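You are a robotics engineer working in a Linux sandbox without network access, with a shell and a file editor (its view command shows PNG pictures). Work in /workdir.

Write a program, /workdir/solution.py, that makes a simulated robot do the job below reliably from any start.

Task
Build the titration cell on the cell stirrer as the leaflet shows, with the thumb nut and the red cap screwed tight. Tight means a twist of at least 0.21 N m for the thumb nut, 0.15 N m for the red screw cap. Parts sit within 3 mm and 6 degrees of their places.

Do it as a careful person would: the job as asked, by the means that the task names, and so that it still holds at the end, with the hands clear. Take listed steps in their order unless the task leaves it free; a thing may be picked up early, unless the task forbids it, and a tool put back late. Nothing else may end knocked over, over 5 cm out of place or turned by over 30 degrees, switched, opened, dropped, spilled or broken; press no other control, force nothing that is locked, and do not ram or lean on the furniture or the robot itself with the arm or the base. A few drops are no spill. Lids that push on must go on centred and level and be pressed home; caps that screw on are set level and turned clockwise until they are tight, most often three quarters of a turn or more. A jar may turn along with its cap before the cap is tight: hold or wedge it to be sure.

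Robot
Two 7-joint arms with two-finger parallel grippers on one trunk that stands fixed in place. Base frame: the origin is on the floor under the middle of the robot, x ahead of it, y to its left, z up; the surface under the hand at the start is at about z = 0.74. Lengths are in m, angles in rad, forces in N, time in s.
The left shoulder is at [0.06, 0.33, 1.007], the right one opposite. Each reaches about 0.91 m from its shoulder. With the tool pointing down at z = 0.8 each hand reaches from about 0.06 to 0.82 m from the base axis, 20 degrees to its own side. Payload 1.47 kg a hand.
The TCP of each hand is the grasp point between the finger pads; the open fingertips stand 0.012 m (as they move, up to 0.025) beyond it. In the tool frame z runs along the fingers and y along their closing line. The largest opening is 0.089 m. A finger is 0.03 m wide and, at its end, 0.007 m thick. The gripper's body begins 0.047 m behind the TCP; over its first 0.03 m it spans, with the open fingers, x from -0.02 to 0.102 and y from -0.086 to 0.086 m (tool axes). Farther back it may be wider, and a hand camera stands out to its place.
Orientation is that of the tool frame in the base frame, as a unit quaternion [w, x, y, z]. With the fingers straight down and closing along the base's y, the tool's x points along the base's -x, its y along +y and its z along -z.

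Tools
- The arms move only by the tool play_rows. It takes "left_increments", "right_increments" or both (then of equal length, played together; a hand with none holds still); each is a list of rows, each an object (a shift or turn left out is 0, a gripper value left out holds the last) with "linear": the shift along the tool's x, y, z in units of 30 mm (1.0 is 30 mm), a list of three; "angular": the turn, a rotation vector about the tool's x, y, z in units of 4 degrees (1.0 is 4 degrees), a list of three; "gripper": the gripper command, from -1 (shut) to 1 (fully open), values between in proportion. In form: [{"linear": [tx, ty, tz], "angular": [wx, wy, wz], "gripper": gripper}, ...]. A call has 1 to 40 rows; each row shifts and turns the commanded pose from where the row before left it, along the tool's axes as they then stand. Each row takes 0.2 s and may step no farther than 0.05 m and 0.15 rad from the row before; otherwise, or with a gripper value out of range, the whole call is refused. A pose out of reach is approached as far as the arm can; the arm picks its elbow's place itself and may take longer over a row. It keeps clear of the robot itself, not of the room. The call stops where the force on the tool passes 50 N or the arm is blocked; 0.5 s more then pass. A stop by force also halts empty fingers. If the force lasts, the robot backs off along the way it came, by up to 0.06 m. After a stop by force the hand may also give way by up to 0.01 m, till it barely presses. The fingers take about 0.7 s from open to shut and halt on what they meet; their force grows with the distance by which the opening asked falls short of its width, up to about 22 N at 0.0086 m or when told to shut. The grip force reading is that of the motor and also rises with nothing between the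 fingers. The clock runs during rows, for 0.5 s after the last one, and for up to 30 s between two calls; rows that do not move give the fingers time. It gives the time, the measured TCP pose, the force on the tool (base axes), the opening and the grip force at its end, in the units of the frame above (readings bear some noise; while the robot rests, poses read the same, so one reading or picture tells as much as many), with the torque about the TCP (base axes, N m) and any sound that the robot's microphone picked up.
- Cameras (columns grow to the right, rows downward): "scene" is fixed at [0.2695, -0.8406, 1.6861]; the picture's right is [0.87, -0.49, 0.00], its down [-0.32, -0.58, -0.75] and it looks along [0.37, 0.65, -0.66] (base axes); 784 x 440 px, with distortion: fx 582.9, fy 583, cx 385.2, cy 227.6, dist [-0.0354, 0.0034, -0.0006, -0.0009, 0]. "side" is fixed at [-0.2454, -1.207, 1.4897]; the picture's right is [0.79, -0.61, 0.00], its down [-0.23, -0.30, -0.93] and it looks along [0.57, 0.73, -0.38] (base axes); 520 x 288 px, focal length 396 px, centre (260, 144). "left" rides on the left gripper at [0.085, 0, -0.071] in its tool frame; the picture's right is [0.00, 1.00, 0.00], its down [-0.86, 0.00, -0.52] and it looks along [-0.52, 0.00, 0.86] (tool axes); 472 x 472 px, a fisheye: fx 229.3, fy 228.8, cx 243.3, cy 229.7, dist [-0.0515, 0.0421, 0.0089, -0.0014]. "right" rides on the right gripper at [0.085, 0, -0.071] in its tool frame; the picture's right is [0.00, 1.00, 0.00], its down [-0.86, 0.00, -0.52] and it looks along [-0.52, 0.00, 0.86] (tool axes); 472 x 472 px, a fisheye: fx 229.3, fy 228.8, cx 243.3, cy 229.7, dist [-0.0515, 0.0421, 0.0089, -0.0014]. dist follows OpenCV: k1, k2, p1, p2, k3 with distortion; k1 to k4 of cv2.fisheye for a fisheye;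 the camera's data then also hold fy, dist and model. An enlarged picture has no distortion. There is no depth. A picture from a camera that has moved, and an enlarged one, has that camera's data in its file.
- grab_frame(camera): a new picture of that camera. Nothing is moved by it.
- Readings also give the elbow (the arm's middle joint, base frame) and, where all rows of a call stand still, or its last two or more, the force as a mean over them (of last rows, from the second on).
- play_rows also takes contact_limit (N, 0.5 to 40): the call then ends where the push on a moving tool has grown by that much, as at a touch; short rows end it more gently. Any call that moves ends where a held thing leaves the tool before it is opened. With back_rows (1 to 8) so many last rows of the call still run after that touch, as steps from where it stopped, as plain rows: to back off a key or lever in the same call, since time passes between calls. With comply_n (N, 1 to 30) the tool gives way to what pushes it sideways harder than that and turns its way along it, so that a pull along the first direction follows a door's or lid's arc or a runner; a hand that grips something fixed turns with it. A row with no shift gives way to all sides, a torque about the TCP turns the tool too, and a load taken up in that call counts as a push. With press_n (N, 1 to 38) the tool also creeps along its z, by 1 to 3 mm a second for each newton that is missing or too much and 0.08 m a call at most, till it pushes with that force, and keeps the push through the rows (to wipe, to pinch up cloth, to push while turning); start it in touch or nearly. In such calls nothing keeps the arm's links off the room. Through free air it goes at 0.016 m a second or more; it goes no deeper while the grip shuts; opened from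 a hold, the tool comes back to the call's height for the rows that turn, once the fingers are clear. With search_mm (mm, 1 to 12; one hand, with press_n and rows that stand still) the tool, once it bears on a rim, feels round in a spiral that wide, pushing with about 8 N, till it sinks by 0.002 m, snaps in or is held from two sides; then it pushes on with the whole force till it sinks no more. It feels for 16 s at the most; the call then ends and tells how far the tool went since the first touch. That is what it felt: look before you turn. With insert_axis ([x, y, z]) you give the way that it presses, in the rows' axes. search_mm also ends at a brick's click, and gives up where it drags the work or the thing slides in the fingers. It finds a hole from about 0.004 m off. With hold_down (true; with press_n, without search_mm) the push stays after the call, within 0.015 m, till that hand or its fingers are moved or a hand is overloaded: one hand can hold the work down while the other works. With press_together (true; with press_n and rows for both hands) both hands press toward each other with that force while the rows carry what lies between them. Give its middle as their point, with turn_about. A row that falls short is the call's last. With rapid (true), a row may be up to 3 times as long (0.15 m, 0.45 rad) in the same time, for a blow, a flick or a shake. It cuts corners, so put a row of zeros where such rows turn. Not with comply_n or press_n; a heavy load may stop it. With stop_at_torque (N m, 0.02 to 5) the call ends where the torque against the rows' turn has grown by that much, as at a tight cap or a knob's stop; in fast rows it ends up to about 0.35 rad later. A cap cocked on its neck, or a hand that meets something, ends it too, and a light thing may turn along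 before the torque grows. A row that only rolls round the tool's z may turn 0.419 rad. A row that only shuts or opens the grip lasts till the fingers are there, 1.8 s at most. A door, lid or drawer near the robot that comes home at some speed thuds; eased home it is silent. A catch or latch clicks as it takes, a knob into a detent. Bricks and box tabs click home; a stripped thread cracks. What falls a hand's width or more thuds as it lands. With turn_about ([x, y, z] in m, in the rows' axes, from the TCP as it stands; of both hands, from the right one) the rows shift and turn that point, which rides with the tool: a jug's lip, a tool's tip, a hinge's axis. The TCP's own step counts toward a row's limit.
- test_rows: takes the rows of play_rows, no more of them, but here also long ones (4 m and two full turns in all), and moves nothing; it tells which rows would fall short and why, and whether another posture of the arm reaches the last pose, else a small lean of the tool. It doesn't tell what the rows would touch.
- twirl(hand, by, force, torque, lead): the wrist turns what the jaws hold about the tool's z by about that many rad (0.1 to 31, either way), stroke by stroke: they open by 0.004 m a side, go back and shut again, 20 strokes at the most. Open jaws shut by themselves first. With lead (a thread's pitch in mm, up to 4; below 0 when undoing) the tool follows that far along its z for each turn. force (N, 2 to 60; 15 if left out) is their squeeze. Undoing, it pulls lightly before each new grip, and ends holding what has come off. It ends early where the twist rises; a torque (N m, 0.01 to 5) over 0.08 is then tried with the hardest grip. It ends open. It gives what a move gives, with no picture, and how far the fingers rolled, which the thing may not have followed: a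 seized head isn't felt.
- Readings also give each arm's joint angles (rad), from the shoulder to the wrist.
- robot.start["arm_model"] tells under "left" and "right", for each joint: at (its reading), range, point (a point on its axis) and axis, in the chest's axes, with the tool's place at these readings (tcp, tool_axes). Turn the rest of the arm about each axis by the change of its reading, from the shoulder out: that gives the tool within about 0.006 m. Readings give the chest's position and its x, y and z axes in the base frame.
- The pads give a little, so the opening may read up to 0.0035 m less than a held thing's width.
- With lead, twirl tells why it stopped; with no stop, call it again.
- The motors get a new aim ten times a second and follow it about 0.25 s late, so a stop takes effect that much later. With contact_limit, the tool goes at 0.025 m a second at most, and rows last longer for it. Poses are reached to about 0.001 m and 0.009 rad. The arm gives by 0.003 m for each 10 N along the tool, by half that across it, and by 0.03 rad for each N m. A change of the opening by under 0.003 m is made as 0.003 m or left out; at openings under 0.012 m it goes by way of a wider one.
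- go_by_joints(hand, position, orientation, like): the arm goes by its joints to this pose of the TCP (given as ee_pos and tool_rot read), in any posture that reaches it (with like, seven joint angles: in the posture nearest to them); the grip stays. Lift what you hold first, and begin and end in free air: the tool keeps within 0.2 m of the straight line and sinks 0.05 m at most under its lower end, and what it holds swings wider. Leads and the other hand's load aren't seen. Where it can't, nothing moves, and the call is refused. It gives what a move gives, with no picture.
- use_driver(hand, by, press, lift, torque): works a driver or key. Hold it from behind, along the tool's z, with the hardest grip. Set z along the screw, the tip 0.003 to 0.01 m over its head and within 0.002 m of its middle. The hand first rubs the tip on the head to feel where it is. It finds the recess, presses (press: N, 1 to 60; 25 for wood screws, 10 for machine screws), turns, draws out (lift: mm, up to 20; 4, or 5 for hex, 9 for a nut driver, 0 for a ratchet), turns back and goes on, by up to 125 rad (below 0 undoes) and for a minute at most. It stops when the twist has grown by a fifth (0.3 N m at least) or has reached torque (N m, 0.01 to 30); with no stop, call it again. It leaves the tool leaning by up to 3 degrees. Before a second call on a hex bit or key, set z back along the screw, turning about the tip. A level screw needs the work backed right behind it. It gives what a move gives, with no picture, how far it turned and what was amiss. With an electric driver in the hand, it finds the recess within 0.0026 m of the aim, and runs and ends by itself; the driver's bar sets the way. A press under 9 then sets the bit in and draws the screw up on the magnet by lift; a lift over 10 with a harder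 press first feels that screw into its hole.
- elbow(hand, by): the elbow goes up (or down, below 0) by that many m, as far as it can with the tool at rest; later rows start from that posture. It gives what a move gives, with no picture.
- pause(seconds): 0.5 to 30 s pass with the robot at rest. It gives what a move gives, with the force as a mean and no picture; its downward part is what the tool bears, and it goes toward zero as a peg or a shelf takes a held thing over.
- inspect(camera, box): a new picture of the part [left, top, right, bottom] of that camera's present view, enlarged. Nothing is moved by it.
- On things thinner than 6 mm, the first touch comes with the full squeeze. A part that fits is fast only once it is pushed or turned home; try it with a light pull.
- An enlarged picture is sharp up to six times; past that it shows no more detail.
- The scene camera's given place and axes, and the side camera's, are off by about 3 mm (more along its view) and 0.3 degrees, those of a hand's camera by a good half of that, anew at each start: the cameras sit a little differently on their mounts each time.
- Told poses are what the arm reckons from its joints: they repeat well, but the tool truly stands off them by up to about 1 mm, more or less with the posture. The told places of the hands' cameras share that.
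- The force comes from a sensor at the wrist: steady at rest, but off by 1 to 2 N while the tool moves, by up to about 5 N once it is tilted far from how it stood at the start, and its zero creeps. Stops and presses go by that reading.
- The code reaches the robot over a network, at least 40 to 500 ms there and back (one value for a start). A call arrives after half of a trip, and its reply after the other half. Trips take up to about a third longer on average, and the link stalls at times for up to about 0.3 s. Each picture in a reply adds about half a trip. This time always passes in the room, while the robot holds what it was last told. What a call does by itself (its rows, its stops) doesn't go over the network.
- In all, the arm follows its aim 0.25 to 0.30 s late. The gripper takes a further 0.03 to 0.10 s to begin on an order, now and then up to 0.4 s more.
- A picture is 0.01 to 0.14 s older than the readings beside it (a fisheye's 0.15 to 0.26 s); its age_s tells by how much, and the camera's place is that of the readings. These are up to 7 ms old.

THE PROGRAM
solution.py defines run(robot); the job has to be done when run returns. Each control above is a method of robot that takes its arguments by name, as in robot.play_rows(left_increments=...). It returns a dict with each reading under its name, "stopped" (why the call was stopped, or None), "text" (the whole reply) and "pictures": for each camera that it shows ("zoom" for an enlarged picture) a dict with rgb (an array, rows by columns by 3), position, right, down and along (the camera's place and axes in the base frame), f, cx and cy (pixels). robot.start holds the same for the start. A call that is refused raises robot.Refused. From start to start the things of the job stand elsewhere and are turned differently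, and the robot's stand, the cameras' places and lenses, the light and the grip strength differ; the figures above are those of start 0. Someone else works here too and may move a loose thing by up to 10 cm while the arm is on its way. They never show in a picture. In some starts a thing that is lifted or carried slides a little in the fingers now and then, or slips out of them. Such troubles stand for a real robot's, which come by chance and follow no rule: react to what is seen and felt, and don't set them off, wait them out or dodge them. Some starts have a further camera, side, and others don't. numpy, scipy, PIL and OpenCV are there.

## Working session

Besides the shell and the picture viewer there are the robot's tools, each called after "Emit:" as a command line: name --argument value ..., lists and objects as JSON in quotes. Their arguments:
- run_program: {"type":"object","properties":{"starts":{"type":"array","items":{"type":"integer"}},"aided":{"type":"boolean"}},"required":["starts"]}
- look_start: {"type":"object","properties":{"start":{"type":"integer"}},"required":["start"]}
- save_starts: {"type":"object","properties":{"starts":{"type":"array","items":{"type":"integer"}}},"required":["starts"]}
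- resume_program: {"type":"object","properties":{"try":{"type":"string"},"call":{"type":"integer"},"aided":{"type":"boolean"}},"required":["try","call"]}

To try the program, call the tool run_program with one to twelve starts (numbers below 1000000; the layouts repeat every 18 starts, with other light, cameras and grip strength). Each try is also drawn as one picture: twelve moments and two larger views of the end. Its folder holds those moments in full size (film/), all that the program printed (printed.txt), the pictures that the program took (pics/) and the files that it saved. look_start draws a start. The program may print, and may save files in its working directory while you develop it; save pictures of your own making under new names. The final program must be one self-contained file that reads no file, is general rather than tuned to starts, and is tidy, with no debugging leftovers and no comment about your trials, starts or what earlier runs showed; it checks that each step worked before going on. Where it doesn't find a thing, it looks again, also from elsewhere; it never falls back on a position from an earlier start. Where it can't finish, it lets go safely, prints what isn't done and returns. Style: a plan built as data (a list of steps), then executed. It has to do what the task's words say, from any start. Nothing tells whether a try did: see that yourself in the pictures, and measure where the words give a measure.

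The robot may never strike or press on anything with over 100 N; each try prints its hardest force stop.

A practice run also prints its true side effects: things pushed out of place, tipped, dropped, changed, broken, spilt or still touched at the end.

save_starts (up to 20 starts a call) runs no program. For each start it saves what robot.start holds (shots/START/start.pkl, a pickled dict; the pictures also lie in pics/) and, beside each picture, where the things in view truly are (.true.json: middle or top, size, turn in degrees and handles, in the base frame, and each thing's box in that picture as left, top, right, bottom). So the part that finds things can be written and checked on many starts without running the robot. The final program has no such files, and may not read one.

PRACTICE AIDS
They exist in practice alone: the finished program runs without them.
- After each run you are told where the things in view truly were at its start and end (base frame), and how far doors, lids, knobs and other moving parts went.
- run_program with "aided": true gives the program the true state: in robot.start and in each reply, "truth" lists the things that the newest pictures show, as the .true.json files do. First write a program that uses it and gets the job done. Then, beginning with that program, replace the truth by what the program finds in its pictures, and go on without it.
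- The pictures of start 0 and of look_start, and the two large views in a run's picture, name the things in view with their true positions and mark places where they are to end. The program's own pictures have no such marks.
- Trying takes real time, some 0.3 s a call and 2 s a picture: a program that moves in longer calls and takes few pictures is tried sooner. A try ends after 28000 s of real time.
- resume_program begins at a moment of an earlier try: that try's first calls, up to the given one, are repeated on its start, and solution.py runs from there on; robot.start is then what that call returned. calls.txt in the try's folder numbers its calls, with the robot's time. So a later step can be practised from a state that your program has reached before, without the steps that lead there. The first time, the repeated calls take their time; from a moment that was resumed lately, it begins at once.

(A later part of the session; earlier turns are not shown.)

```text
    ik [ 0.   -1.    0.    2.38  0.    1.59  0.  ] 0.0
left joints [0.28 0.33 1.12] err [ 0.9 -0.4 -0.3] [0.002, -1.002, 0.002, 2.384, -0.002, 1.585, 0.002] None t 23.4
    ik [ 0.17 -0.69  0.    2.42 -0.    1.15 -0.  ] 0.0
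right joints [ 0.3972 -0.271   1.0694] err [0.2 0.3 0.1] [0.166, -0.684, 0.007, 2.416, 0.002, 1.152, 0.003] None t 24.7
right grip 0.089 -> 0.0887 0.0
    ik [ 0.2   0.17  0.    1.62  0.    1.09 -0.  ] 0.0
right joints [ 0.6375 -0.2127  1.0694] err [-0.  -0.9 -0.2] [0.175, 0.168, 0.028, 1.621, -0.003, 1.091, 0.003] None t 28.6
right grip 0.02 -> 0.0195 0.1
right grip 0.04 -> 0.0395 0.1
right grip 0.089 -> 0.0887 0.0
    ik [ 0.69 -0.29  0.    2.12  0.    1.04 -0.  ] 0.0
right joints [ 0.4108 -0.0406  1.0694] err [ 1.  -0.5  0.4] [0.691, -0.288, -0.003, 2.122, -0.003, 1.045, -0.003] None t 37.6
    ik [-0.   -1.01  0.    2.38 -0.    1.59 -0.  ] 0.0
right joints [ 0.28 -0.33  1.12] err [0.8 0.7 0.2] [0.0, -1.0, 0.002, 2.381, 0.002, 1.588, 0.003] None t 40.3
left grip 0 -> 0.0 23.1
right grip 0 -> 0.0 22.4

start 3: the program ran to its end; ended at 41 s after 37 calls; force stops 0; side effects: none; picture: runs/014_start3/film.png
truly, at the start (base frame, m): cell stirrer middle [0.712, -0.02, 0.831], turned -91.0 degrees; glass cell body middle [0.624, 0.164, 0.79], turned -164.0 degrees; stirring disc middle [0.528, -0.098, 0.745], turned 179.0 degrees; cell lid middle [0.557, 0.308, 0.76], turned 8.0 degrees; rubber septum middle [0.7, -0.291, 0.774], turned -72.0 degrees; wide joint sleeve middle [0.664, -0.176, 0.772], turned -72.0 degrees; narrow joint sleeve middle [0.676, -0.215, 0.772], turned -72.0 degrees; narrow joint sleeve middle [0.688, -0.253, 0.772], turned -72.0 degrees; generator electrode middle [0.516, -0.038, 0.785], turned 20.0 degrees; orange drying tube middle [0.726, -0.199, 0.793], turned -72.0 degrees; black indicator electrode middle [0.738, -0.237, 0.796], turned -72.0 degrees; gas inlet tube middle [0.75, -0.275, 0.794], turned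 -72.0 degrees; thumb nut middle [0.77, 0.193, 0.748], turned -149.0 degrees; red screw cap middle [0.588, 0.069, 0.751], turned 31.0 degrees; brass spacer middle [0.59, -0.605, 0.748], turned 90.0 degrees; brass spacer middle [0.59, -0.555, 0.748], turned 90.0 degrees
truly, at the end (base frame, m): cell stirrer middle [0.712, -0.02, 0.831], turned -91.0 degrees; glass cell body middle [0.624, 0.164, 0.79], turned -164.0 degrees; stirring disc middle [0.528, -0.098, 0.745], turned 179.0 degrees; cell lid middle [0.557, 0.308, 0.76], turned 8.0 degrees; rubber septum middle [0.7, -0.291, 0.774], turned -72.0 degrees; wide joint sleeve middle [0.664, -0.176, 0.772], turned -72.0 degrees; narrow joint sleeve middle [0.676, -0.215, 0.772], turned -72.0 degrees; narrow joint sleeve middle [0.688, -0.253, 0.772], turned -72.0 degrees; generator electrode middle [0.516, -0.038, 0.785], turned 20.0 degrees; orange drying tube middle [0.726, -0.199, 0.793], turned -72.0 degrees; black indicator electrode middle [0.738, -0.237, 0.796], turned -72.0 degrees; gas inlet tube middle [0.75, -0.275, 0.794], turned -72.0 degrees; thumb nut middle [0.77, 0.193, 0.748], turned -149.0 degrees; red screw cap middle [0.588, 0.069, 0.751], turned 31.0 degrees
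    ik [ 0.   -1.    0.    2.38  0.    1.59  0.  ] 0.0
left joints [0.28 0.33 1.12] err [ 0.1  0.1 -0.1] [-0.002, -1.004, 0.0, 2.382, 0.0, 1.588, 0.003] None t 3.8
    ik [-0.   -1.01  0.    2.38 -0.    1.59 -0.  ] 0.0
right joints [ 0.28 -0.33  1.12] err [-0.1 -0.2 -0.5] [0.007, -1.005, -0.003, 2.386, -0.003, 1.588, 0.002] None t 7.3
    ik [ 0.12 -0.7   0.    2.43  0.    1.15  0.  ] 0.0
left joints [0.3968 0.2879 1.0694] err [-0.2 -0.   0.5] [0.119, -0.702, 0.003, 2.428, 0.005, 1.152, -0.005] None t 8.7
left grip 0.089 -> 0.0888 0.0
    ik [0.08 0.13 0.   1.67 0.   1.08 0.  ] 0.0
left joints [0.6365 0.285  1.0694] err [0.1 0.1 0.2] [0.091, 0.134, -0.016, 1.663, 0.005, 1.087, -0.002] None t 11.7
left grip 0.02 -> 0.0196 0.0
left grip 0.04 -> 0.0396 0.0
left grip 0.089 -> 0.0888 0.1
    ik [0.45 0.06 0.   1.76 0.   1.06 0.  ] 0.0
left joints [0.5626 0.0877 1.0694] err [ 0.8  0.9 -0.6] [0.283, 0.059, 0.169, 1.761, -0.014, 1.059, 0.009] None t 19.6
    ik [ 0.   -1.    0.    2.38  0.    1.59  0.  ] 0.0
left joints [0.28 0.33 1.12] err [ 0.7 -0.1  0.6] [0.003, -1.005, 0.0, 2.384, -0.002, 1.585, 0.002] None t 22.6
    ik [ 0.17 -0.69  0.    2.42 -0.    1.15 -0.  ] 0.0
right joints [ 0.3972 -0.271   1.0694] err [-0.1  0.1  0.2] [0.166, -0.689, 0.007, 2.421, 0.002, 1.147, 0.0] None t 24.0
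right grip 0.089 -> 0.0888 0.0
    ik [ 0.2   0.17  0.    1.62  0.    1.09 -0.  ] 0.0
right joints [ 0.6375 -0.2127  1.0694] err [ 0.2 -0.2 -0.9] [0.175, 0.173, 0.03, 1.618, -0.005, 1.094, 0.0] None t 27.0
right grip 0.02 -> 0.0196 0.0
right grip 0.04 -> 0.0396 0.1
right grip 0.089 -> 0.0888 0.1
    ik [ 0.69 -0.29  0.    2.12  0.    1.04 -0.  ] 0.0
right joints [ 0.4108 -0.0406  1.0694] err [ 1.2  0.2 -0. ] [0.689, -0.284, 0.0, 2.119, 0.0, 1.045, 0.0] None t 35.0
    ik [-0.   -1.01  0.    2.38 -0.    1.59 -0.  ] 0.0
right joints [ 0.28 -0.33  1.12] err [0.4 0.  0.6] [0.0, -1.005, 0.0, 2.384, 0.0, 1.587, -0.002] None t 37.7
left grip 0 -> 0.0 22.7
right grip 0 -> 0.0 19.5

start 5: the program ran to its end; ended at 46 s after 37 calls; force stops 0; side effects: none; picture: runs/014_start5/film.png
truly, at the start (base frame, m): cell stirrer middle [0.663, -0.089, 0.831], turned -84.0 degrees; glass cell body middle [0.577, 0.042, 0.79], turned 14.0 degrees; stirring disc middle [0.481, -0.179, 0.745], turned 103.0 degrees; cell lid middle [0.724, 0.242, 0.76], turned -141.0 degrees; rubber septum middle [0.652, -0.314, 0.774], turned -95.0 degrees; wide joint sleeve middle [0.662, -0.195, 0.772], turned -95.0 degrees; narrow joint sleeve middle [0.658, -0.235, 0.772], turned -95.0 degrees; narrow joint sleeve middle [0.655, -0.275, 0.772], turned -95.0 degrees; generator electrode middle [0.611, 0.145, 0.785], turned -158.0 degrees; orange drying tube middle [0.71, -0.239, 0.793], turned -95.0 degrees; black indicator electrode middle [0.707, -0.279, 0.796], turned -95.0 degrees; gas inlet tube middle [0.704, -0.319, 0.794], turned -95.0 degrees; thumb nut middle [0.552, 0.152, 0.748], turned -27.0 degrees; red screw cap middle [0.403, -0.084, 0.751], turned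 -175.0 degrees; electrode holder middle [0.683, -0.257, 0.757], turned -95.0 degrees
truly, at the end (base frame, m): cell stirrer middle [0.663, -0.089, 0.831], turned -84.0 degrees; glass cell body middle [0.577, 0.042, 0.79], turned 14.0 degrees; stirring disc middle [0.481, -0.179, 0.745], turned 103.0 degrees; cell lid middle [0.724, 0.242, 0.76], turned -141.0 degrees; rubber septum middle [0.652, -0.314, 0.774], turned -95.0 degrees; wide joint sleeve middle [0.662, -0.195, 0.772], turned -95.0 degrees; narrow joint sleeve middle [0.658, -0.235, 0.772], turned -95.0 degrees; narrow joint sleeve middle [0.655, -0.275, 0.772], turned -95.0 degrees; generator electrode middle [0.611, 0.145, 0.785], turned -158.0 degrees; orange drying tube middle [0.71, -0.239, 0.793], turned -95.0 degrees; black indicator electrode middle [0.707, -0.279, 0.796], turned -95.0 degrees; gas inlet tube middle [0.704, -0.319, 0.794], turned -95.0 degrees; thumb nut middle [0.552, 0.152, 0.748], turned -27.0 degrees; red screw cap middle [0.403, -0.084, 0.751], turned -175.0 degrees
    ik [ 0.   -1.    0.    2.38  0.    1.59  0.  ] 0.0
left joints [0.28 0.33 1.12] err [ 125.6 -110.7  -60.6] [0.506, -0.445, -0.176, 2.208, -0.042, 1.321, -1.857] stopped (left hand): the arm was blocked; the commanded pose is now the measured one t 2.0
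    ik [-0.   -1.01  0.    2.38 -0.    1.59 -0.  ] 0.0
right joints [ 0.28 -0.33  1.12] err [-0.1 -0.6 -0.4] [0.002, -1.005, 0.0, 2.384, -0.002, 1.588, 0.003] None t 5.6
    ik [ 0.12 -0.7   0.    2.43  0.    1.15  0.  ] 0.0
left joints [0.3968 0.2879 1.0694] err [-0.2  0.5  0.4] [0.117, -0.698, 0.003, 2.424, 0.007, 1.154, -0.003] None t 8.6
left grip 0.089 -> 0.0887 0.2
    ik [0.08 0.13 0.   1.67 0.   1.08 0.  ] 0.0
left joints [0.6365 0.285  1.0694] err [ 0.2  0.5 -0. ] [0.091, 0.131, -0.014, 1.669, 0.002, 1.082, -0.005] None t 12.5
left grip 0.02 -> 0.0196 0.1
left grip 0.04 -> 0.0396 0.0
left grip 0.089 -> 0.0884 0.1
    ik [0.45 0.06 0.   1.76 0.   1.06 0.  ] 0.0
left joints [0.5626 0.0877 1.0694] err [0.4 0.6 0.4] [0.283, 0.061, 0.171, 1.754, -0.01, 1.066, 0.005] None t 21.6
    ik [ 0.   -1.    0.    2.38  0.    1.59  0.  ] 0.0
left joints [0.28 0.33 1.12] err [-0.2  0.2 -0.1] [0.005, -1.007, -0.003, 2.384, -0.002, 1.588, 0.003] None t 24.9
    ik [ 0.17 -0.69  0.    2.42 -0.    1.15 -0.  ] 0.0
right joints [ 0.3972 -0.271   1.0694] err [ 0.2  0.2 -0.2] [0.168, -0.684, 0.007, 2.416, 0.0, 1.154, 0.003] None t 26.2
right grip 0.089 -> 0.0887 0.0
    ik [ 0.2   0.17  0.    1.62  0.    1.09 -0.  ] 0.0
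right joints [ 0.6375 -0.2127  1.0694] err [-0.1 -0.3  0.2] [0.176, 0.168, 0.026, 1.625, -0.003, 1.086, 0.002] None t 30.3
right grip 0.02 -> 0.0196 0.2
right grip 0.04 -> 0.0396 0.1
right grip 0.089 -> 0.0887 0.1
    ik [ 0.69 -0.29  0.    2.12  0.    1.04 -0.  ] 0.0
right joints [ 0.4108 -0.0406  1.0694] err [ 0.7 -0.3 -0.2] [0.681, -0.288, 0.005, 2.124, 0.003, 1.044, 0.0] None t 39.7
    ik [-0.   -1.01  0.    2.38 -0.    1.59 -0.  ] 0.0
right joints [ 0.28 -0.33  1.12] err [0.2 0.4 0.1] [0.002, -1.004, 0.002, 2.382, -0.002, 1.588, -0.003] None t 42.5
left grip 0 -> 0.0 21.8
right grip 0 -> 0.0 23.3

start 6: the program ran to its end; ended at 57 s after 37 calls; force stops 0; side effects: none; picture: runs/014_start6/film.png
truly, at the start (base frame, m): cell stirrer middle [0.668, -0.079, 0.831], turned -100.0 degrees; glass cell body middle [0.689, 0.082, 0.79], turned -12.0 degrees; stirring disc middle [0.539, 0.111, 0.745], turned 141.0 degrees; cell lid middle [0.574, 0.307, 0.76], turned 45.0 degrees; rubber septum middle [0.615, -0.315, 0.774], turned -98.0 degrees; wide joint sleeve middle [0.631, -0.196, 0.772], turned -98.0 degrees; narrow joint sleeve middle [0.626, -0.236, 0.772], turned -98.0 degrees; narrow joint sleeve middle [0.621, -0.276, 0.772], turned -98.0 degrees; generator electrode middle [0.47, -0.275, 0.785], turned 90.0 degrees; orange drying tube middle [0.678, -0.243, 0.793], turned -98.0 degrees; black indicator electrode middle [0.672, -0.282, 0.796], turned -98.0 degrees; gas inlet tube middle [0.667, -0.322, 0.794], turned -98.0 degrees; thumb nut middle [0.507, 0.196, 0.748], turned 178.0 degrees; red screw cap middle [0.486, -0.207, 0.751], turned -174.0 degrees; electrode holder middle [0.649, -0.259, 0.757], turned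 -98.0 degrees
truly, at the end (base frame, m): cell stirrer middle [0.668, -0.079, 0.831], turned -100.0 degrees; glass cell body middle [0.689, 0.082, 0.79], turned -12.0 degrees; stirring disc middle [0.539, 0.111, 0.745], turned 141.0 degrees; cell lid middle [0.574, 0.307, 0.76], turned 45.0 degrees; rubber septum middle [0.615, -0.315, 0.774], turned -98.0 degrees; wide joint sleeve middle [0.631, -0.196, 0.772], turned -98.0 degrees; narrow joint sleeve middle [0.626, -0.236, 0.772], turned -98.0 degrees; narrow joint sleeve middle [0.621, -0.276, 0.772], turned -98.0 degrees; generator electrode middle [0.47, -0.275, 0.785], turned 90.0 degrees; orange drying tube middle [0.678, -0.243, 0.793], turned -98.0 degrees; black indicator electrode middle [0.672, -0.282, 0.796], turned -98.0 degrees; gas inlet tube middle [0.667, -0.322, 0.794], turned -98.0 degrees; thumb nut middle [0.507, 0.196, 0.748], turned 178.0 degrees; red screw cap middle [0.486, -0.207, 0.751], turned -174.0 degrees
    ik [ 0.   -1.    0.    2.38  0.    1.59  0.  ] 0.0
left joints [0.28 0.33 1.12] err [ 127.7 -116.4  -49. ] [0.548, -0.424, -0.197, 2.155, -0.052, 1.363, -2.046] stopped (left hand): the arm was blocked; the commanded pose is now the measured one t 2.0
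    ik [-0.   -1.01  0.    2.38 -0.    1.59 -0.  ] 0.0
right joints [ 0.28 -0.33  1.12] err [-0.2 -0.9 -0.3] [0.01, -1.007, -0.003, 2.384, -0.007, 1.588, 0.009] None t 5.9
    ik [ 0.12 -0.7   0.    2.43  0.    1.15  0.  ] 0.0
left joints [0.3968 0.2879 1.0694] err [  9.4 -64.1   2.4] [0.475, -0.463, -0.159, 2.194, -0.038, 1.332, -1.747] stopped (left hand): the arm was blocked (forearm on something outside); the commanded pose is now the measured one t 7.7
left grip 0.089 -> 0.0888 0.1
    ik [0.08 0.13 0.   1.67 0.   1.08 0.  ] 0.0
left joints [0.6365 0.285  1.0694] err [0.  0.1 0.3] [0.086, 0.131, -0.007, 1.669, 0.0, 1.08, -0.002] None t 13.5
left grip 0.02 -> 0.0197 0.0
left grip 0.04 -> 0.0397 0.0
left grip 0.089 -> 0.0888 0.1
    ik [0.45 0.06 0.   1.76 0.   1.06 0.  ] 0.0
left joints [0.5626 0.0877 1.0694] err [ 0.1  0.9 -0. ] [0.279, 0.059, 0.175, 1.759, -0.014, 1.063, 0.009] None t 24.8
    ik [ 0.   -1.    0.    2.38  0.    1.59  0.  ] 0.0
left joints [0.28 0.33 1.12] err [ 0.1  0.1 -0.2] [0.002, -1.004, 0.0, 2.384, -0.002, 1.588, 0.003] None t 29.1
    ik [ 0.17 -0.69  0.    2.42 -0.    1.15 -0.  ] 0.0
right joints [ 0.3972 -0.271   1.0694] err [ 0.4  0.5 -0.1] [0.166, -0.682, 0.007, 2.416, 0.003, 1.15, 0.0] None t 30.9
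right grip 0.089 -> 0.0888 0.1
    ik [ 0.2   0.17  0.    1.62  0.    1.09 -0.  ] 0.0
right joints [ 0.6375 -0.2127  1.0694] err [-0.2 -0.8  0.8] [0.173, 0.168, 0.03, 1.621, -0.003, 1.091, 0.002] None t 36.4
right grip 0.02 -> 0.0197 0.1
right grip 0.04 -> 0.0397 0.2
right grip 0.089 -> 0.0888 0.1
    ik [ 0.69 -0.29  0.    2.12  0.    1.04 -0.  ] 0.0
right joints [ 0.4108 -0.0406  1.0694] err [ 0.3 -0.4  0.4] [0.686, -0.29, 0.003, 2.124, -0.002, 1.045, -0.002] None t 49.0
    ik [-0.   -1.01  0.    2.38 -0.    1.59 -0.  ] 0.0
right joints [ 0.28 -0.33  1.12] err [ 0.9 -0.2  0.4] [0.002, -1.005, -0.003, 2.384, 0.0, 1.585, -0.002] None t 52.3
left grip 0 -> 0.0 19.5
right grip 0 -> 0.0 23.0

start 7: the program ran to its end; ended at 42 s after 37 calls; force stops 0; side effects: none; picture: runs/014_start7/film.png
truly, at the start (base frame, m): cell stirrer middle [0.609, -0.068, 0.831], turned -92.0 degrees; glass cell body middle [0.418, 0.094, 0.79], turned -56.0 degrees; stirring disc middle [0.639, 0.152, 0.745], turned -39.0 degrees; cell lid middle [0.75, 0.244, 0.76], turned -75.0 degrees; rubber septum middle [0.668, -0.28, 0.774], turned -114.0 degrees; wide joint sleeve middle [0.716, -0.17, 0.772], turned -114.0 degrees; narrow joint sleeve middle [0.7, -0.206, 0.772], turned -114.0 degrees; narrow joint sleeve middle [0.684, -0.243, 0.772], turned -114.0 degrees; generator electrode middle [0.588, -0.235, 0.785], turned -61.0 degrees; orange drying tube middle [0.748, -0.228, 0.793], turned -114.0 degrees; black indicator electrode middle [0.731, -0.264, 0.796], turned -114.0 degrees; gas inlet tube middle [0.715, -0.301, 0.794], turned -114.0 degrees; thumb nut middle [0.693, 0.059, 0.748], turned 168.0 degrees; red screw cap middle [0.476,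 -0.07, 0.751], turned 26.0 degrees; brass spacer middle [0.54, -0.605, 0.748], turned 90.0 degrees; brass spacer middle [0.54, -0.655, 0.748], turned 90.0 degrees
truly, at the end (base frame, m): cell stirrer middle [0.609, -0.068, 0.831], turned -92.0 degrees; glass cell body middle [0.418, 0.094, 0.79], turned -56.0 degrees; stirring disc middle [0.639, 0.152, 0.745], turned -39.0 degrees; cell lid middle [0.75, 0.244, 0.76], turned -75.0 degrees; rubber septum middle [0.668, -0.28, 0.774], turned -114.0 degrees; wide joint sleeve middle [0.716, -0.17, 0.772], turned -114.0 degrees; narrow joint sleeve middle [0.7, -0.206, 0.772], turned -114.0 degrees; narrow joint sleeve middle [0.684, -0.243, 0.772], turned -114.0 degrees; generator electrode middle [0.588, -0.235, 0.785], turned -61.0 degrees; orange drying tube middle [0.748, -0.228, 0.793], turned -114.0 degrees; black indicator electrode middle [0.731, -0.264, 0.796], turned -114.0 degrees; gas inlet tube middle [0.715, -0.301, 0.794], turned -114.0 degrees; thumb nut middle [0.693, 0.059, 0.748], turned 168.0 degrees; red screw cap middle [0.476, -0.07, 0.751], turned 26.0 degrees
    ik [ 0.   -1.    0.    2.38  0.    1.59  0.  ] 0.0
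left joints [0.28 0.33 1.12] err [ 127.9 -116.3  -60.2] [0.463, -0.408, -0.126, 2.178, -0.028, 1.34, -2.22] stopped (left hand): the arm was blocked; the commanded pose is now the measured one t 2.6
    ik [-0.   -1.01  0.    2.38 -0.    1.59 -0.  ] 0.0
right joints [ 0.28 -0.33  1.12] err [ 0.1 -0.1  0.1] [0.003, -1.005, -0.002, 2.384, -0.002, 1.588, 0.002] None t 6.1
    ik [ 0.12 -0.7   0.    2.43  0.    1.15  0.  ] 0.0
left joints [0.3968 0.2879 1.0694] err [ 0.  -0.2 -0.2] [0.113, -0.698, 0.009, 2.428, 0.005, 1.152, -0.003] None t 9.4
left grip 0.089 -> 0.0888 0.2
    ik [0.08 0.13 0.   1.67 0.   1.08 0.  ] 0.0
left joints [0.6365 0.285  1.0694] err [ 0.4  0.2 -0.3] [0.084, 0.131, -0.009, 1.67, 0.005, 1.079, -0.007] None t 12.6
left grip 0.02 -> 0.0196 0.0
left grip 0.04 -> 0.0396 0.1
left grip 0.089 -> 0.0888 0.0
    ik [0.45 0.06 0.   1.76 0.   1.06 0.  ] 0.0
left joints [0.5626 0.0877 1.0694] err [1.3 1.  0.1] [0.278, 0.061, 0.175, 1.756, -0.014, 1.063, 0.01] None t 20.6
    ik [ 0.   -1.    0.    2.38  0.    1.59  0.  ] 0.0
left joints [0.28 0.33 1.12] err [ 0.4 -0.4  0.2] [0.003, -1.004, 0.0, 2.382, 0.0, 1.588, 0.0] None t 23.7
    ik [ 0.17 -0.69  0.    2.42 -0.    1.15 -0.  ] 0.0
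right joints [ 0.3972 -0.271   1.0694] err [0.3 0.1 0.1] [0.168, -0.681, 0.002, 2.414, 0.005, 1.155, -0.005] None t 25.1
right grip 0.089 -> 0.0888 0.1
    ik [ 0.2   0.17  0.    1.62  0.    1.09 -0.  ] 0.0
right joints [ 0.6375 -0.2127  1.0694] err [ 0.5 -0.2 -0.1] [0.175, 0.169, 0.03, 1.621, -0.009, 1.091, 0.009] None t 28.3
right grip 0.02 -> 0.0204 0.1
right grip 0.04 -> 0.0404 0.1
right grip 0.089 -> 0.0888 0.1
    ik [ 0.69 -0.29  0.    2.12  0.    1.04 -0.  ] 0.0
right joints [ 0.4108 -0.0406  1.0694] err [1.  0.2 0.8] [0.686, -0.288, 0.002, 2.121, 0.0, 1.045, 0.0] None t 36.5
    ik [-0.   -1.01  0.    2.38 -0.    1.59 -0.  ] 0.0
right joints [ 0.28 -0.33  1.12] err [ 0.8 -0.5  0.3] [0.0, -1.002, -0.003, 2.381, 0.002, 1.588, 0.0] None t 38.5
left grip 0 -> 0.0 19.2
right grip 0 -> 0.0 22.3

start 8: the program ran to its end; ended at 52 s after 37 calls; force stops 0; side effects: none; picture: runs/014_start8/film.png
truly, at the start (base frame, m): cell stirrer middle [0.658, 0.047, 0.831], turned -24.0 degrees; glass cell body middle [0.463, 0.027, 0.79], turned 14.0 degrees; stirring disc middle [0.605, 0.195, 0.745], turned 153.0 degrees; cell lid middle [0.684, 0.342, 0.76], turned 65.0 degrees; rubber septum middle [0.616, -0.286, 0.774], turned -100.0 degrees; wide joint sleeve middle [0.637, -0.168, 0.772], turned -100.0 degrees; narrow joint sleeve middle [0.63, -0.207, 0.772], turned -100.0 degrees; narrow joint sleeve middle [0.623, -0.246, 0.772], turned -100.0 degrees; generator electrode middle [0.499, -0.214, 0.785], turned 90.0 degrees; orange drying tube middle [0.681, -0.216, 0.793], turned -100.0 degrees; black indicator electrode middle [0.674, -0.256, 0.796], turned -100.0 degrees; gas inlet tube middle [0.667, -0.295, 0.794], turned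 -100.0 degrees; thumb nut middle [0.495, 0.181, 0.748], turned -37.0 degrees; red screw cap middle [0.558, -0.335, 0.751], turned 45.0 degrees; brass spacer middle [0.49, -0.655, 0.748], turned 90.0 degrees; brass spacer middle [0.49, -0.605, 0.748], turned 90.0 degrees
truly, at the end (base frame, m): cell stirrer middle [0.658, 0.047, 0.831], turned -24.0 degrees; glass cell body middle [0.463, 0.027, 0.79], turned 14.0 degrees; stirring disc middle [0.605, 0.195, 0.745], turned 153.0 degrees; cell lid middle [0.684, 0.342, 0.76], turned 65.0 degrees; rubber septum middle [0.616, -0.286, 0.774], turned -100.0 degrees; wide joint sleeve middle [0.637, -0.168, 0.772], turned -100.0 degrees; narrow joint sleeve middle [0.63, -0.207, 0.772], turned -100.0 degrees; narrow joint sleeve middle [0.623, -0.246, 0.772], turned -100.0 degrees; generator electrode middle [0.499, -0.214, 0.785], turned 90.0 degrees; orange drying tube middle [0.681, -0.216, 0.793], turned -100.0 degrees; black indicator electrode middle [0.674, -0.256, 0.796], turned -100.0 degrees; gas inlet tube middle [0.667, -0.295, 0.794], turned -100.0 degrees; thumb nut middle [0.495, 0.181, 0.748], turned -37.0 degrees; red screw cap middle [0.558, -0.335, 0.751], turned 45.0 degrees
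    ik [ 0.   -1.    0.    2.38  0.    1.59  0.  ] 0.0
left joints [0.28 0.33 1.12] err [132.2 -58.5  -8. ] [0.92, -0.518, -0.567, 2.025, -0.237, 1.539, -2.365] stopped (left hand): the arm was blocked; the commanded pose is now the measured one t 1.8
    ik [-0.   -1.01  0.    2.38 -0.    1.59 -0.  ] 0.0
right joints [ 0.28 -0.33  1.12] err [ 0.4 -0.4 -0.1] [0.009, -1.002, -0.005, 2.381, -0.003, 1.59, 0.0] None t 5.5
    ik [ 0.12 -0.7   0.    2.43  0.    1.15  0.  ] 0.0
left joints [0.3968 0.2879 1.0694] err [-0.6 -0.  -0. ] [0.127, -0.702, -0.002, 2.428, -0.002, 1.154, 0.0] None t 9.2
left grip 0.089 -> 0.0889 0.0
    ik [0.08 0.13 0.   1.67 0.   1.08 0.  ] 0.0
left joints [0.6365 0.285  1.0694] err [ 0.7 -0.2 -0.2] [0.099, 0.133, -0.023, 1.667, 0.002, 1.082, -0.005] None t 13.6
left grip 0.02 -> 0.0203 0.1
left grip 0.04 -> 0.0392 0.0
left grip 0.089 -> 0.0889 0.0
    ik [0.45 0.06 0.   1.76 0.   1.06 0.  ] 0.0
left joints [0.5626 0.0877 1.0694] err [0.3 1.6 0.4] [0.29, 0.059, 0.161, 1.758, -0.01, 1.065, 0.003] None t 24.1
    ik [ 0.   -1.    0.    2.38  0.    1.59  0.  ] 0.0
left joints [0.28 0.33 1.12] err [ 0.7 -0.2 -0.4] [-0.003, -1.002, 0.002, 2.382, 0.003, 1.587, 0.002] None t 28.1
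    ik [ 0.17 -0.69  0.    2.42 -0.    1.15 -0.  ] 0.0
right joints [ 0.3972 -0.271   1.0694] err [ 0.4 -0.3 -0.5] [0.173, -0.682, -0.002, 2.417, 0.002, 1.15, -0.005] None t 29.7
right grip 0.089 -> 0.0889 0.0
    ik [ 0.2   0.17  0.    1.62  0.    1.09 -0.  ] 0.0
right joints [ 0.6375 -0.2127  1.0694] err [-0.5 -0.9 -0. ] [0.176, 0.168, 0.024, 1.621, -0.003, 1.093, 0.0] None t 34.7
right grip 0.02 -> 0.0196 0.1
right grip 0.04 -> 0.0395 0.1
right grip 0.089 -> 0.0889 0.0
    ik [ 0.69 -0.29  0.    2.12  0.    1.04 -0.  ] 0.0
right joints [ 0.4108 -0.0406  1.0694] err [-1.2 -0.2  0.2] [0.691, -0.297, 0.002, 2.133, -0.003, 1.038, 0.005] None t 45.5
    ik [-0.   -1.01  0.    2.38 -0.    1.59 -0.  ] 0.0
right joints [ 0.28 -0.33  1.12] err [-0.5 -0.1 -0.2] [0.0, -1.012, -0.003, 2.388, 0.003, 1.585, -0.003] None t 48.3
left grip 0 -> 0.0 22.5
right grip 0 -> 0.0 23.2

start 9: the program ran to its end; ended at 42 s after 37 calls; force stops 0; side effects: none; picture: runs/014_start9/film.png
truly, at the start (base frame, m): cell stirrer middle [0.583, 0.09, 0.831], turned 161.0 degrees; glass cell body middle [0.378, 0.037, 0.79], turned 12.0 degrees; stirring disc middle [0.667, -0.077, 0.745], turned -43.0 degrees; cell lid middle [0.765, 0.276, 0.76], turned 66.0 degrees; rubber septum middle [0.517, -0.286, 0.774], turned -99.0 degrees; wide joint sleeve middle [0.536, -0.168, 0.772], turned -99.0 degrees; narrow joint sleeve middle [0.529, -0.207, 0.772], turned -99.0 degrees; narrow joint sleeve middle [0.523, -0.247, 0.772], turned -99.0 degrees; generator electrode middle [0.563, -0.356, 0.785], turned -42.0 degrees; orange drying tube middle [0.581, -0.216, 0.793], turned -99.0 degrees; black indicator electrode middle [0.574, -0.255, 0.796], turned -99.0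 degrees; gas inlet tube middle [0.568, -0.295, 0.794], turned -99.0 degrees; thumb nut middle [0.543, 0.252, 0.748], turned -164.0 degrees; red screw cap middle [0.654, -0.315, 0.751], turned -18.0 degrees; electrode holder middle [0.552, -0.231, 0.757], turned -99.0 degrees
truly, at the end (base frame, m): cell stirrer middle [0.583, 0.09, 0.831], turned 161.0 degrees; glass cell body middle [0.378, 0.037, 0.79], turned 12.0 degrees; stirring disc middle [0.667, -0.077, 0.745], turned -43.0 degrees; cell lid middle [0.765, 0.276, 0.76], turned 66.0 degrees; rubber septum middle [0.517, -0.286, 0.774], turned -99.0 degrees; wide joint sleeve middle [0.536, -0.168, 0.772], turned -99.0 degrees; narrow joint sleeve middle [0.529, -0.207, 0.772], turned -99.0 degrees; narrow joint sleeve middle [0.523, -0.247, 0.772], turned -99.0 degrees; generator electrode middle [0.563, -0.356, 0.785], turned -42.0 degrees; orange drying tube middle [0.581, -0.216, 0.793], turned -99.0 degrees; black indicator electrode middle [0.574, -0.255, 0.796], turned -99.0 degrees; gas inlet tube middle [0.568, -0.295, 0.794], turned -99.0 degrees; thumb nut middle [0.543, 0.252, 0.748], turned -164.0 degrees; red screw cap middle [0.654, -0.315, 0.751], turned -18.0 degrees
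    ik [ 0.   -1.    0.    2.38  0.    1.59  0.  ] 0.0
left joints [0.28 0.33 1.12] err [-0.1  0.3 -0.2] [-0.003, -1.007, -0.002, 2.386, 0.002, 1.587, 0.0] None t 3.6
    ik [-0.   -1.01  0.    2.38 -0.    1.59 -0.  ] 0.0
right joints [ 0.28 -0.33  1.12] err [ 0.2 -0.2  0.1] [-0.003, -1.005, 0.0, 2.384, 0.002, 1.588, -0.003] None t 7.2
    ik [ 0.12 -0.7   0.    2.43  0.    1.15  0.  ] 0.0
left joints [0.3968 0.2879 1.0694] err [ 0.  -0.  -0.1] [0.119, -0.696, 0.003, 2.424, 0.003, 1.155, -0.005] None t 8.6
left grip 0.089 -> 0.0889 0.0
    ik [0.08 0.13 0.   1.67 0.   1.08 0.  ] 0.0
left joints [0.6365 0.285  1.0694] err [0.2 0.2 0.1] [0.093, 0.131, -0.017, 1.669, 0.003, 1.082, -0.002] None t 11.8
left grip 0.02 -> 0.02 0.0
left grip 0.04 -> 0.04 0.1
left grip 0.089 -> 0.0889 0.0
    ik [0.45 0.06 0.   1.76 0.   1.06 0.  ] 0.0
left joints [0.5626 0.0877 1.0694] err [ 1.2  1.2 -0.1] [0.283, 0.059, 0.168, 1.758, -0.01, 1.061, 0.003] None t 20.0
    ik [ 0.   -1.    0.    2.38  0.    1.59  0.  ] 0.0
left joints [0.28 0.33 1.12] err [ 0.3 -0.1  0. ] [0.003, -1.004, 0.0, 2.384, -0.002, 1.588, 0.002] None t 23.1
    ik [ 0.17 -0.69  0.    2.42 -0.    1.15 -0.  ] 0.0
right joints [ 0.3972 -0.271   1.0694] err [ 0.2  0.2 -0.4] [0.164, -0.684, 0.009, 2.417, 0.003, 1.152, -0.002] None t 24.5
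right grip 0.089 -> 0.0889 0.1
    ik [ 0.2   0.17  0.    1.62  0.    1.09 -0.  ] 0.0
right joints [ 0.6375 -0.2127  1.0694] err [ 0.7  0.4 -0. ] [0.169, 0.171, 0.033, 1.618, -0.005, 1.091, 0.007] None t 27.7
right grip 0.02 -> 0.0196 0.0
right grip 0.04 -> 0.0396 0.1
right grip 0.089 -> 0.0889 0.0
    ik [ 0.69 -0.29  0.    2.12  0.    1.04 -0.  ] 0.0
right joints [ 0.4108 -0.0406  1.0694] err [ 0.4 -0.2  0.1] [0.681, -0.29, 0.009, 2.124, 0.0, 1.044, 0.005] None t 36.0
    ik [-0.   -1.01  0.    2.38 -0.    1.59 -0.  ] 0.0
right joints [ 0.28 -0.33  1.12] err [ 0.8 -0.4 -0.5] [-0.002, -1.005, 0.0, 2.388, 0.0, 1.581, -0.002] None t 38.0
left grip 0 -> 0.0 20.7
right grip 0 -> 0.0 20.5

start 10: the program ran to its end; ended at 46 s after 37 calls; force stops 0; side effects: none; picture: runs/014_start10/film.png
truly, at the start (base frame, m): cell stirrer middle [0.429, 0.28, 0.831], turned 46.0 degrees; glass cell body middle [0.587, 0.06, 0.79], turned 28.0 degrees; stirring disc middle [0.555, -0.069, 0.745], turned 161.0 degrees; cell lid middle [0.77, 0.197, 0.76], turned -121.0 degrees; rubber septum middle [0.648, -0.322, 0.774], turned -83.0 degrees; wide joint sleeve middle [0.633, -0.203, 0.772], turned -83.0 degrees; narrow joint sleeve middle [0.638, -0.242, 0.772], turned -83.0 degrees; narrow joint sleeve middle [0.643, -0.282, 0.772], turned -83.0 degrees; generator electrode middle [0.499, 0.075, 0.785], turned -150.0 degrees; orange drying tube middle [0.69, -0.236, 0.793], turned -83.0 degrees; black indicator electrode middle [0.695, -0.275, 0.796], turned -83.0 degrees; gas inlet tube middle [0.7, -0.315, 0.794], turned -83.0 degrees; thumb nut middle [0.646, -0.096, 0.748], turned 57.0 degrees; red screw cap middle [0.556, -0.215, 0.751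], turned -137.0 degrees; brass spacer middle [0.49, -0.655, 0.748], turned 90.0 degrees; brass spacer middle [0.49, -0.605, 0.748], turned 90.0 degrees
truly, at the end (base frame, m): cell stirrer middle [0.429, 0.28, 0.831], turned 46.0 degrees; glass cell body middle [0.587, 0.06, 0.79], turned 28.0 degrees; stirring disc middle [0.555, -0.069, 0.745], turned 161.0 degrees; cell lid middle [0.77, 0.197, 0.76], turned -121.0 degrees; rubber septum middle [0.648, -0.322, 0.774], turned -83.0 degrees; wide joint sleeve middle [0.633, -0.203, 0.772], turned -83.0 degrees; narrow joint sleeve middle [0.638, -0.242, 0.772], turned -83.0 degrees; narrow joint sleeve middle [0.643, -0.282, 0.772], turned -83.0 degrees; generator electrode middle [0.499, 0.075, 0.785], turned -150.0 degrees; orange drying tube middle [0.69, -0.236, 0.793], turned -83.0 degrees; black indicator electrode middle [0.695, -0.275, 0.796], turned -83.0 degrees; gas inlet tube middle [0.7, -0.315, 0.794], turned -83.0 degrees; thumb nut middle [0.646, -0.096, 0.748], turned 57.0 degrees; red screw cap middle [0.556, -0.215, 0.751], turned -137.0 degrees
    ik [ 0.   -1.    0.    2.38  0.    1.59  0.  ] 0.0
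left joints [0.28 0.33 1.12] err [-0.1 -0.2  0. ] [0.002, -1.005, 0.0, 2.384, 0.0, 1.588, 0.002] None t 3.9
    ik [-0.   -1.01  0.    2.38 -0.    1.59 -0.  ] 0.0
right joints [ 0.28 -0.33  1.12] err [ 0.6  0.1 -0.2] [0.002, -1.0, -0.002, 2.381, -0.002, 1.59, 0.002] None t 7.4
    ik [ 0.12 -0.7   0.    2.43  0.    1.15  0.  ] 0.0
left joints [0.3968 0.2879 1.0694] err [ 0.1 -0.2 -0.1] [0.119, -0.695, 0.005, 2.423, 0.003, 1.157, -0.005] None t 8.8
left grip 0.089 -> 0.0888 0.0
    ik [0.08 0.13 0.   1.67 0.   1.08 0.  ] 0.0
left joints [0.6365 0.285  1.0694] err [-0.1  0.1 -0.1] [0.089, 0.131, -0.014, 1.67, 0.005, 1.082, -0.002] None t 12.2
left grip 0.02 -> 0.0195 0.0
left grip 0.04 -> 0.0397 0.1
left grip 0.089 -> 0.0888 0.0
    ik [0.45 0.06 0.   1.76 0.   1.06 0.  ] 0.0
left joints [0.5626 0.0877 1.0694] err [0.2 1.8 0.3] [0.281, 0.058, 0.169, 1.759, -0.009, 1.063, 0.003] None t 20.6
    ik [ 0.   -1.    0.    2.38  0.    1.59  0.  ] 0.0
left joints [0.28 0.33 1.12] err [ 0.1 -0.4  0. ] [0.003, -1.004, 0.0, 2.382, 0.0, 1.588, -0.002] None t 23.9
    ik [ 0.17 -0.69  0.    2.42 -0.    1.15 -0.  ] 0.0
right joints [ 0.3972 -0.271   1.0694] err [-0.4  0.2  0.3] [0.169, -0.688, 0.005, 2.417, 0.0, 1.152, 0.003] None t 25.3
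right grip 0.089 -> 0.0888 0.1
    ik [ 0.2   0.17  0.    1.62  0.    1.09 -0.  ] 0.0
right joints [ 0.6375 -0.2127  1.0694] err [-0.5 -1.   1. ] [0.176, 0.166, 0.024, 1.623, -0.005, 1.091, 0.005] None t 29.6
right grip 0.02 -> 0.0195 0.1
right grip 0.04 -> 0.0397 0.1
right grip 0.089 -> 0.0888 0.2
    ik [ 0.69 -0.29  0.    2.12  0.    1.04 -0.  ] 0.0
right joints [ 0.4108 -0.0406  1.0694] err [ 0.2 -0.   0.1] [0.684, -0.29, 0.005, 2.124, 0.0, 1.044, 0.002] None t 39.4
    ik [-0.   -1.01  0.    2.38 -0.    1.59 -0.  ] 0.0
right joints [ 0.28 -0.33  1.12] err [ 0.3 -0.2  0.4] [0.0, -1.005, -0.003, 2.382, 0.002, 1.587, -0.005] None t 41.5
left grip 0 -> 0.0 22.7
right grip 0 -> 0.0 22.3

start 12: the program ran to its end; ended at 50 s after 37 calls; force stops 0; side effects: none; picture: runs/014_start12/film.png
truly, at the start (base frame, m): cell stirrer middle [0.636, -0.063, 0.831], turned 137.0 degrees; glass cell body middle [0.431, 0.089, 0.79], turned 115.0 degrees; stirring disc middle [0.468, -0.122, 0.745], turned 168.0 degrees; cell lid middle [0.575, 0.166, 0.76], turned -12.0 degrees; rubber septum middle [0.596, -0.359, 0.774], turned -93.0 degrees; wide joint sleeve middle [0.602, -0.239, 0.772], turned -93.0 degrees; narrow joint sleeve middle [0.6, -0.279, 0.772], turned -93.0 degrees; narrow joint sleeve middle [0.598, -0.319, 0.772], turned -93.0 degrees; generator electrode middle [0.619, 0.061, 0.785], turned -113.0 degrees; orange drying tube middle [0.652, -0.282, 0.793], turned -93.0 degrees; black indicator electrode middle [0.65, -0.322, 0.796], turned -93.0 degrees; gas inlet tube middle [0.648, -0.361, 0.794], turned -93.0 degrees; thumb nut middle [0.49, -0.011, 0.748], turned -137.0 degrees; red screw cap middle [0.454, -0.282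, 0.751], turned -96.0 degrees; electrode holder middle [0.625, -0.3, 0.757], turned -93.0 degrees
truly, at the end (base frame, m): cell stirrer middle [0.636, -0.063, 0.831], turned 137.0 degrees; glass cell body middle [0.431, 0.089, 0.79], turned 115.0 degrees; stirring disc middle [0.468, -0.122, 0.745], turned 168.0 degrees; cell lid middle [0.575, 0.166, 0.76], turned -12.0 degrees; rubber septum middle [0.596, -0.359, 0.774], turned -93.0 degrees; wide joint sleeve middle [0.602, -0.239, 0.772], turned -93.0 degrees; narrow joint sleeve middle [0.6, -0.279, 0.772], turned -93.0 degrees; narrow joint sleeve middle [0.598, -0.319, 0.772], turned -93.0 degrees; generator electrode middle [0.619, 0.061, 0.785], turned -113.0 degrees; orange drying tube middle [0.652, -0.282, 0.793], turned -93.0 degrees; black indicator electrode middle [0.65, -0.322, 0.796], turned -93.0 degrees; gas inlet tube middle [0.648, -0.361, 0.794], turned -93.0 degrees; thumb nut middle [0.49, -0.011, 0.748], turned -137.0 degrees; red screw cap middle [0.454, -0.282, 0.751], turned -96.0 degrees
    ik [ 0.   -1.    0.    2.38  0.    1.59  0.  ] 0.0
left joints [0.28 0.33 1.12] err [-0.6 -0.2  0.2] [-0.002, -1.009, 0.002, 2.386, 0.002, 1.588, 0.002] None t 3.8
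    ik [-0.   -1.01  0.    2.38 -0.    1.59 -0.  ] 0.0
right joints [ 0.28 -0.33  1.12] err [ 0.3 -0.2  0.5] [0.012, -1.0, -0.009, 2.381, -0.005, 1.59, 0.005] None t 7.5
    ik [ 0.12 -0.7   0.    2.43  0.    1.15  0.  ] 0.0
left joints [0.3968 0.2879 1.0694] err [0.8 0.3 0.3] [0.115, -0.693, 0.005, 2.421, 0.007, 1.157, -0.005] None t 9.0
left grip 0.089 -> 0.0888 0.0
    ik [0.08 0.13 0.   1.67 0.   1.08 0.  ] 0.0
left joints [0.6365 0.285  1.0694] err [ 0.2  0.5 -0.3] [0.087, 0.133, -0.012, 1.667, 0.003, 1.086, -0.007] None t 12.8
left grip 0.02 -> 0.0196 0.2
left grip 0.04 -> 0.0396 0.0
left grip 0.089 -> 0.0888 0.0
    ik [0.45 0.06 0.   1.76 0.   1.06 0.  ] 0.0
left joints [0.5626 0.0877 1.0694] err [ 0.4  1.1 -0.2] [0.279, 0.058, 0.171, 1.763, -0.009, 1.058, 0.005] None t 22.8
    ik [ 0.   -1.    0.    2.38  0.    1.59  0.  ] 0.0
left joints [0.28 0.33 1.12] err [0.1 0.1 0.5] [-0.002, -1.002, 0.002, 2.381, 0.0, 1.592, 0.0] None t 26.5
    ik [ 0.17 -0.69  0.    2.42 -0.    1.15 -0.  ] 0.0
right joints [ 0.3972 -0.271   1.0694] err [ 0.6  0.4 -0. ] [0.166, -0.682, 0.007, 2.414, 0.005, 1.152, -0.003] None t 28.0
right grip 0.089 -> 0.0888 0.1
    ik [ 0.2   0.17  0.    1.62  0.    1.09 -0.  ] 0.0
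right joints [ 0.6375 -0.2127  1.0694] err [-0.6 -0.4  0.4] [0.173, 0.166, 0.03, 1.623, -0.002, 1.089, 0.003] None t 32.6
right grip 0.02 -> 0.0196 0.0
right grip 0.04 -> 0.0396 0.1
right grip 0.089 -> 0.0888 0.0
    ik [ 0.69 -0.29  0.    2.12  0.    1.04 -0.  ] 0.0
right joints [ 0.4108 -0.0406  1.0694] err [ 0.7  0.3 -0. ] [0.689, -0.286, 0.002, 2.122, -0.003, 1.045, 0.0] None t 43.1
    ik [-0.   -1.01  0.    2.38 -0.    1.59 -0.  ] 0.0
right joints [ 0.28 -0.33  1.12] err [0.5 0.8 0.2] [0.002, -1.002, 0.0, 2.382, 0.0, 1.587, 0.0] None t 46.4
left grip 0 -> 0.0 14.1
right grip 0 -> 0.0 15.8

start 13: the program ran to its end; ended at 49 s after 37 calls; force stops 0; side effects: none; picture: runs/014_start13/film.png
truly, at the start (base frame, m): cell stirrer middle [0.502, -0.011, 0.831], turned -95.0 degrees; glass cell body middle [0.563, 0.33, 0.79], turned 27.0 degrees; stirring disc middle [0.463, 0.118, 0.745], turned -43.0 degrees; cell lid middle [0.782, 0.247, 0.76], turned -87.0 degrees; rubber septum middle [0.55, -0.292, 0.774], turned -100.0 degrees; wide joint sleeve middle [0.571, -0.174, 0.772], turned -100.0 degrees; narrow joint sleeve middle [0.564, -0.213, 0.772], turned -100.0 degrees; narrow joint sleeve middle [0.557, -0.253, 0.772], turned -100.0 degrees; generator electrode middle [0.572, -0.108, 0.785], turned 62.0 degrees; orange drying tube middle [0.615, -0.222, 0.793], turned -100.0 degrees; black indicator electrode middle [0.608, -0.261, 0.796], turned -100.0 degrees; gas inlet tube middle [0.602, -0.301, 0.794], turned -100.0 degrees; thumb nut middle [0.632, 0.233, 0.748], turned -134.0 degrees; red screw cap middle [0.585, 0.144, 0.751], turned -107.0 degrees; electrode holder middle [0.586, -0.237, 0.757], turned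 -100.0 degrees; cell leaflet middle [0.815, -0.074, 0.873], turned -95.0 degrees
truly, at the end (base frame, m): cell stirrer middle [0.502, -0.011, 0.831], turned -95.0 degrees; glass cell body middle [0.563, 0.33, 0.79], turned 27.0 degrees; stirring disc middle [0.463, 0.118, 0.745], turned -43.0 degrees; cell lid middle [0.782, 0.247, 0.76], turned -87.0 degrees; rubber septum middle [0.55, -0.292, 0.774], turned -100.0 degrees; wide joint sleeve middle [0.571, -0.174, 0.772], turned -100.0 degrees; narrow joint sleeve middle [0.564, -0.213, 0.772], turned -100.0 degrees; narrow joint sleeve middle [0.557, -0.253, 0.772], turned -100.0 degrees; generator electrode middle [0.572, -0.108, 0.785], turned 62.0 degrees; orange drying tube middle [0.615, -0.222, 0.793], turned -100.0 degrees; black indicator electrode middle [0.608, -0.261, 0.796], turned -100.0 degrees; gas inlet tube middle [0.602, -0.301, 0.794], turned -100.0 degrees; thumb nut middle [0.632, 0.233, 0.748], turned -134.0 degrees; red screw cap middle [0.585, 0.144, 0.751], turned -107.0 degrees
    ik [ 0.   -1.    0.    2.38  0.    1.59  0.  ] 0.0
left joints [0.28 0.33 1.12] err [-0.3  0.1 -0.4] [-0.003, -1.007, -0.002, 2.386, 0.003, 1.588, 0.0] None t 3.9
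    ik [-0.   -1.01  0.    2.38 -0.    1.59 -0.  ] 0.0
right joints [ 0.28 -0.33  1.12] err [ 0.4 -0.3 -0.6] [0.003, -1.004, -0.003, 2.384, -0.002, 1.587, 0.003] None t 7.6
    ik [ 0.12 -0.7   0.    2.43  0.    1.15  0.  ] 0.0
left joints [0.3968 0.2879 1.0694] err [-0.1 -0.5 -0.2] [0.117, -0.696, 0.007, 2.424, 0.003, 1.154, -0.002] None t 9.1
left grip 0.089 -> 0.0888 0.0
    ik [0.08 0.13 0.   1.67 0.   1.08 0.  ] 0.0
left joints [0.6365 0.285  1.0694] err [-1.2  0.4  0.8] [0.089, 0.124, -0.012, 1.677, 0.0, 1.077, -0.005] None t 13.7
left grip 0.02 -> 0.0196 0.1
left grip 0.04 -> 0.0396 0.1
left grip 0.089 -> 0.0888 0.0
    ik [0.45 0.06 0.   1.76 0.   1.06 0.  ] 0.0
left joints [0.5626 0.0877 1.0694] err [ 1.1  1.1 -0.3] [0.281, 0.059, 0.171, 1.759, -0.012, 1.059, 0.005] None t 24.2
    ik [ 0.   -1.    0.    2.38  0.    1.59  0.  ] 0.0
left joints [0.28 0.33 1.12] err [ 0.8  0.2 -0.3] [0.003, -1.005, -0.002, 2.386, -0.002, 1.585, 0.0] None t 27.9
    ik [ 0.17 -0.69  0.    2.42 -0.    1.15 -0.  ] 0.0
right joints [ 0.3972 -0.271   1.0694] err [ 0.4  0.3 -0.3] [0.169, -0.679, 0.003, 2.414, 0.002, 1.154, 0.002] None t 29.6
right grip 0.089 -> 0.0888 0.1
    ik [ 0.2   0.17  0.    1.62  0.    1.09 -0.  ] 0.0
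right joints [ 0.6375 -0.2127  1.0694] err [ 0.1 -0.3 -0.6] [0.178, 0.171, 0.024, 1.62, -0.005, 1.093, 0.003] None t 33.5
right grip 0.02 -> 0.0196 0.2
right grip 0.04 -> 0.0396 0.0
right grip 0.089 -> 0.0884 0.2
    ik [ 0.69 -0.29  0.    2.12  0.    1.04 -0.  ] 0.0
right joints [ 0.4108 -0.0406  1.0694] err [-0.6  0.5 -0. ] [0.691, -0.291, -0.002, 2.126, 0.002, 1.044, 0.0] None t 42.8
    ik [-0.   -1.01  0.    2.38 -0.    1.59 -0.  ] 0.0
right joints [ 0.28 -0.33  1.12] err [-0.1 -0.1 -0.2] [0.003, -1.011, -0.003, 2.388, 0.0, 1.583, -0.003] None t 45.6
left grip 0 -> 0.0 23.3
right grip 0 -> 0.0 22.7
```

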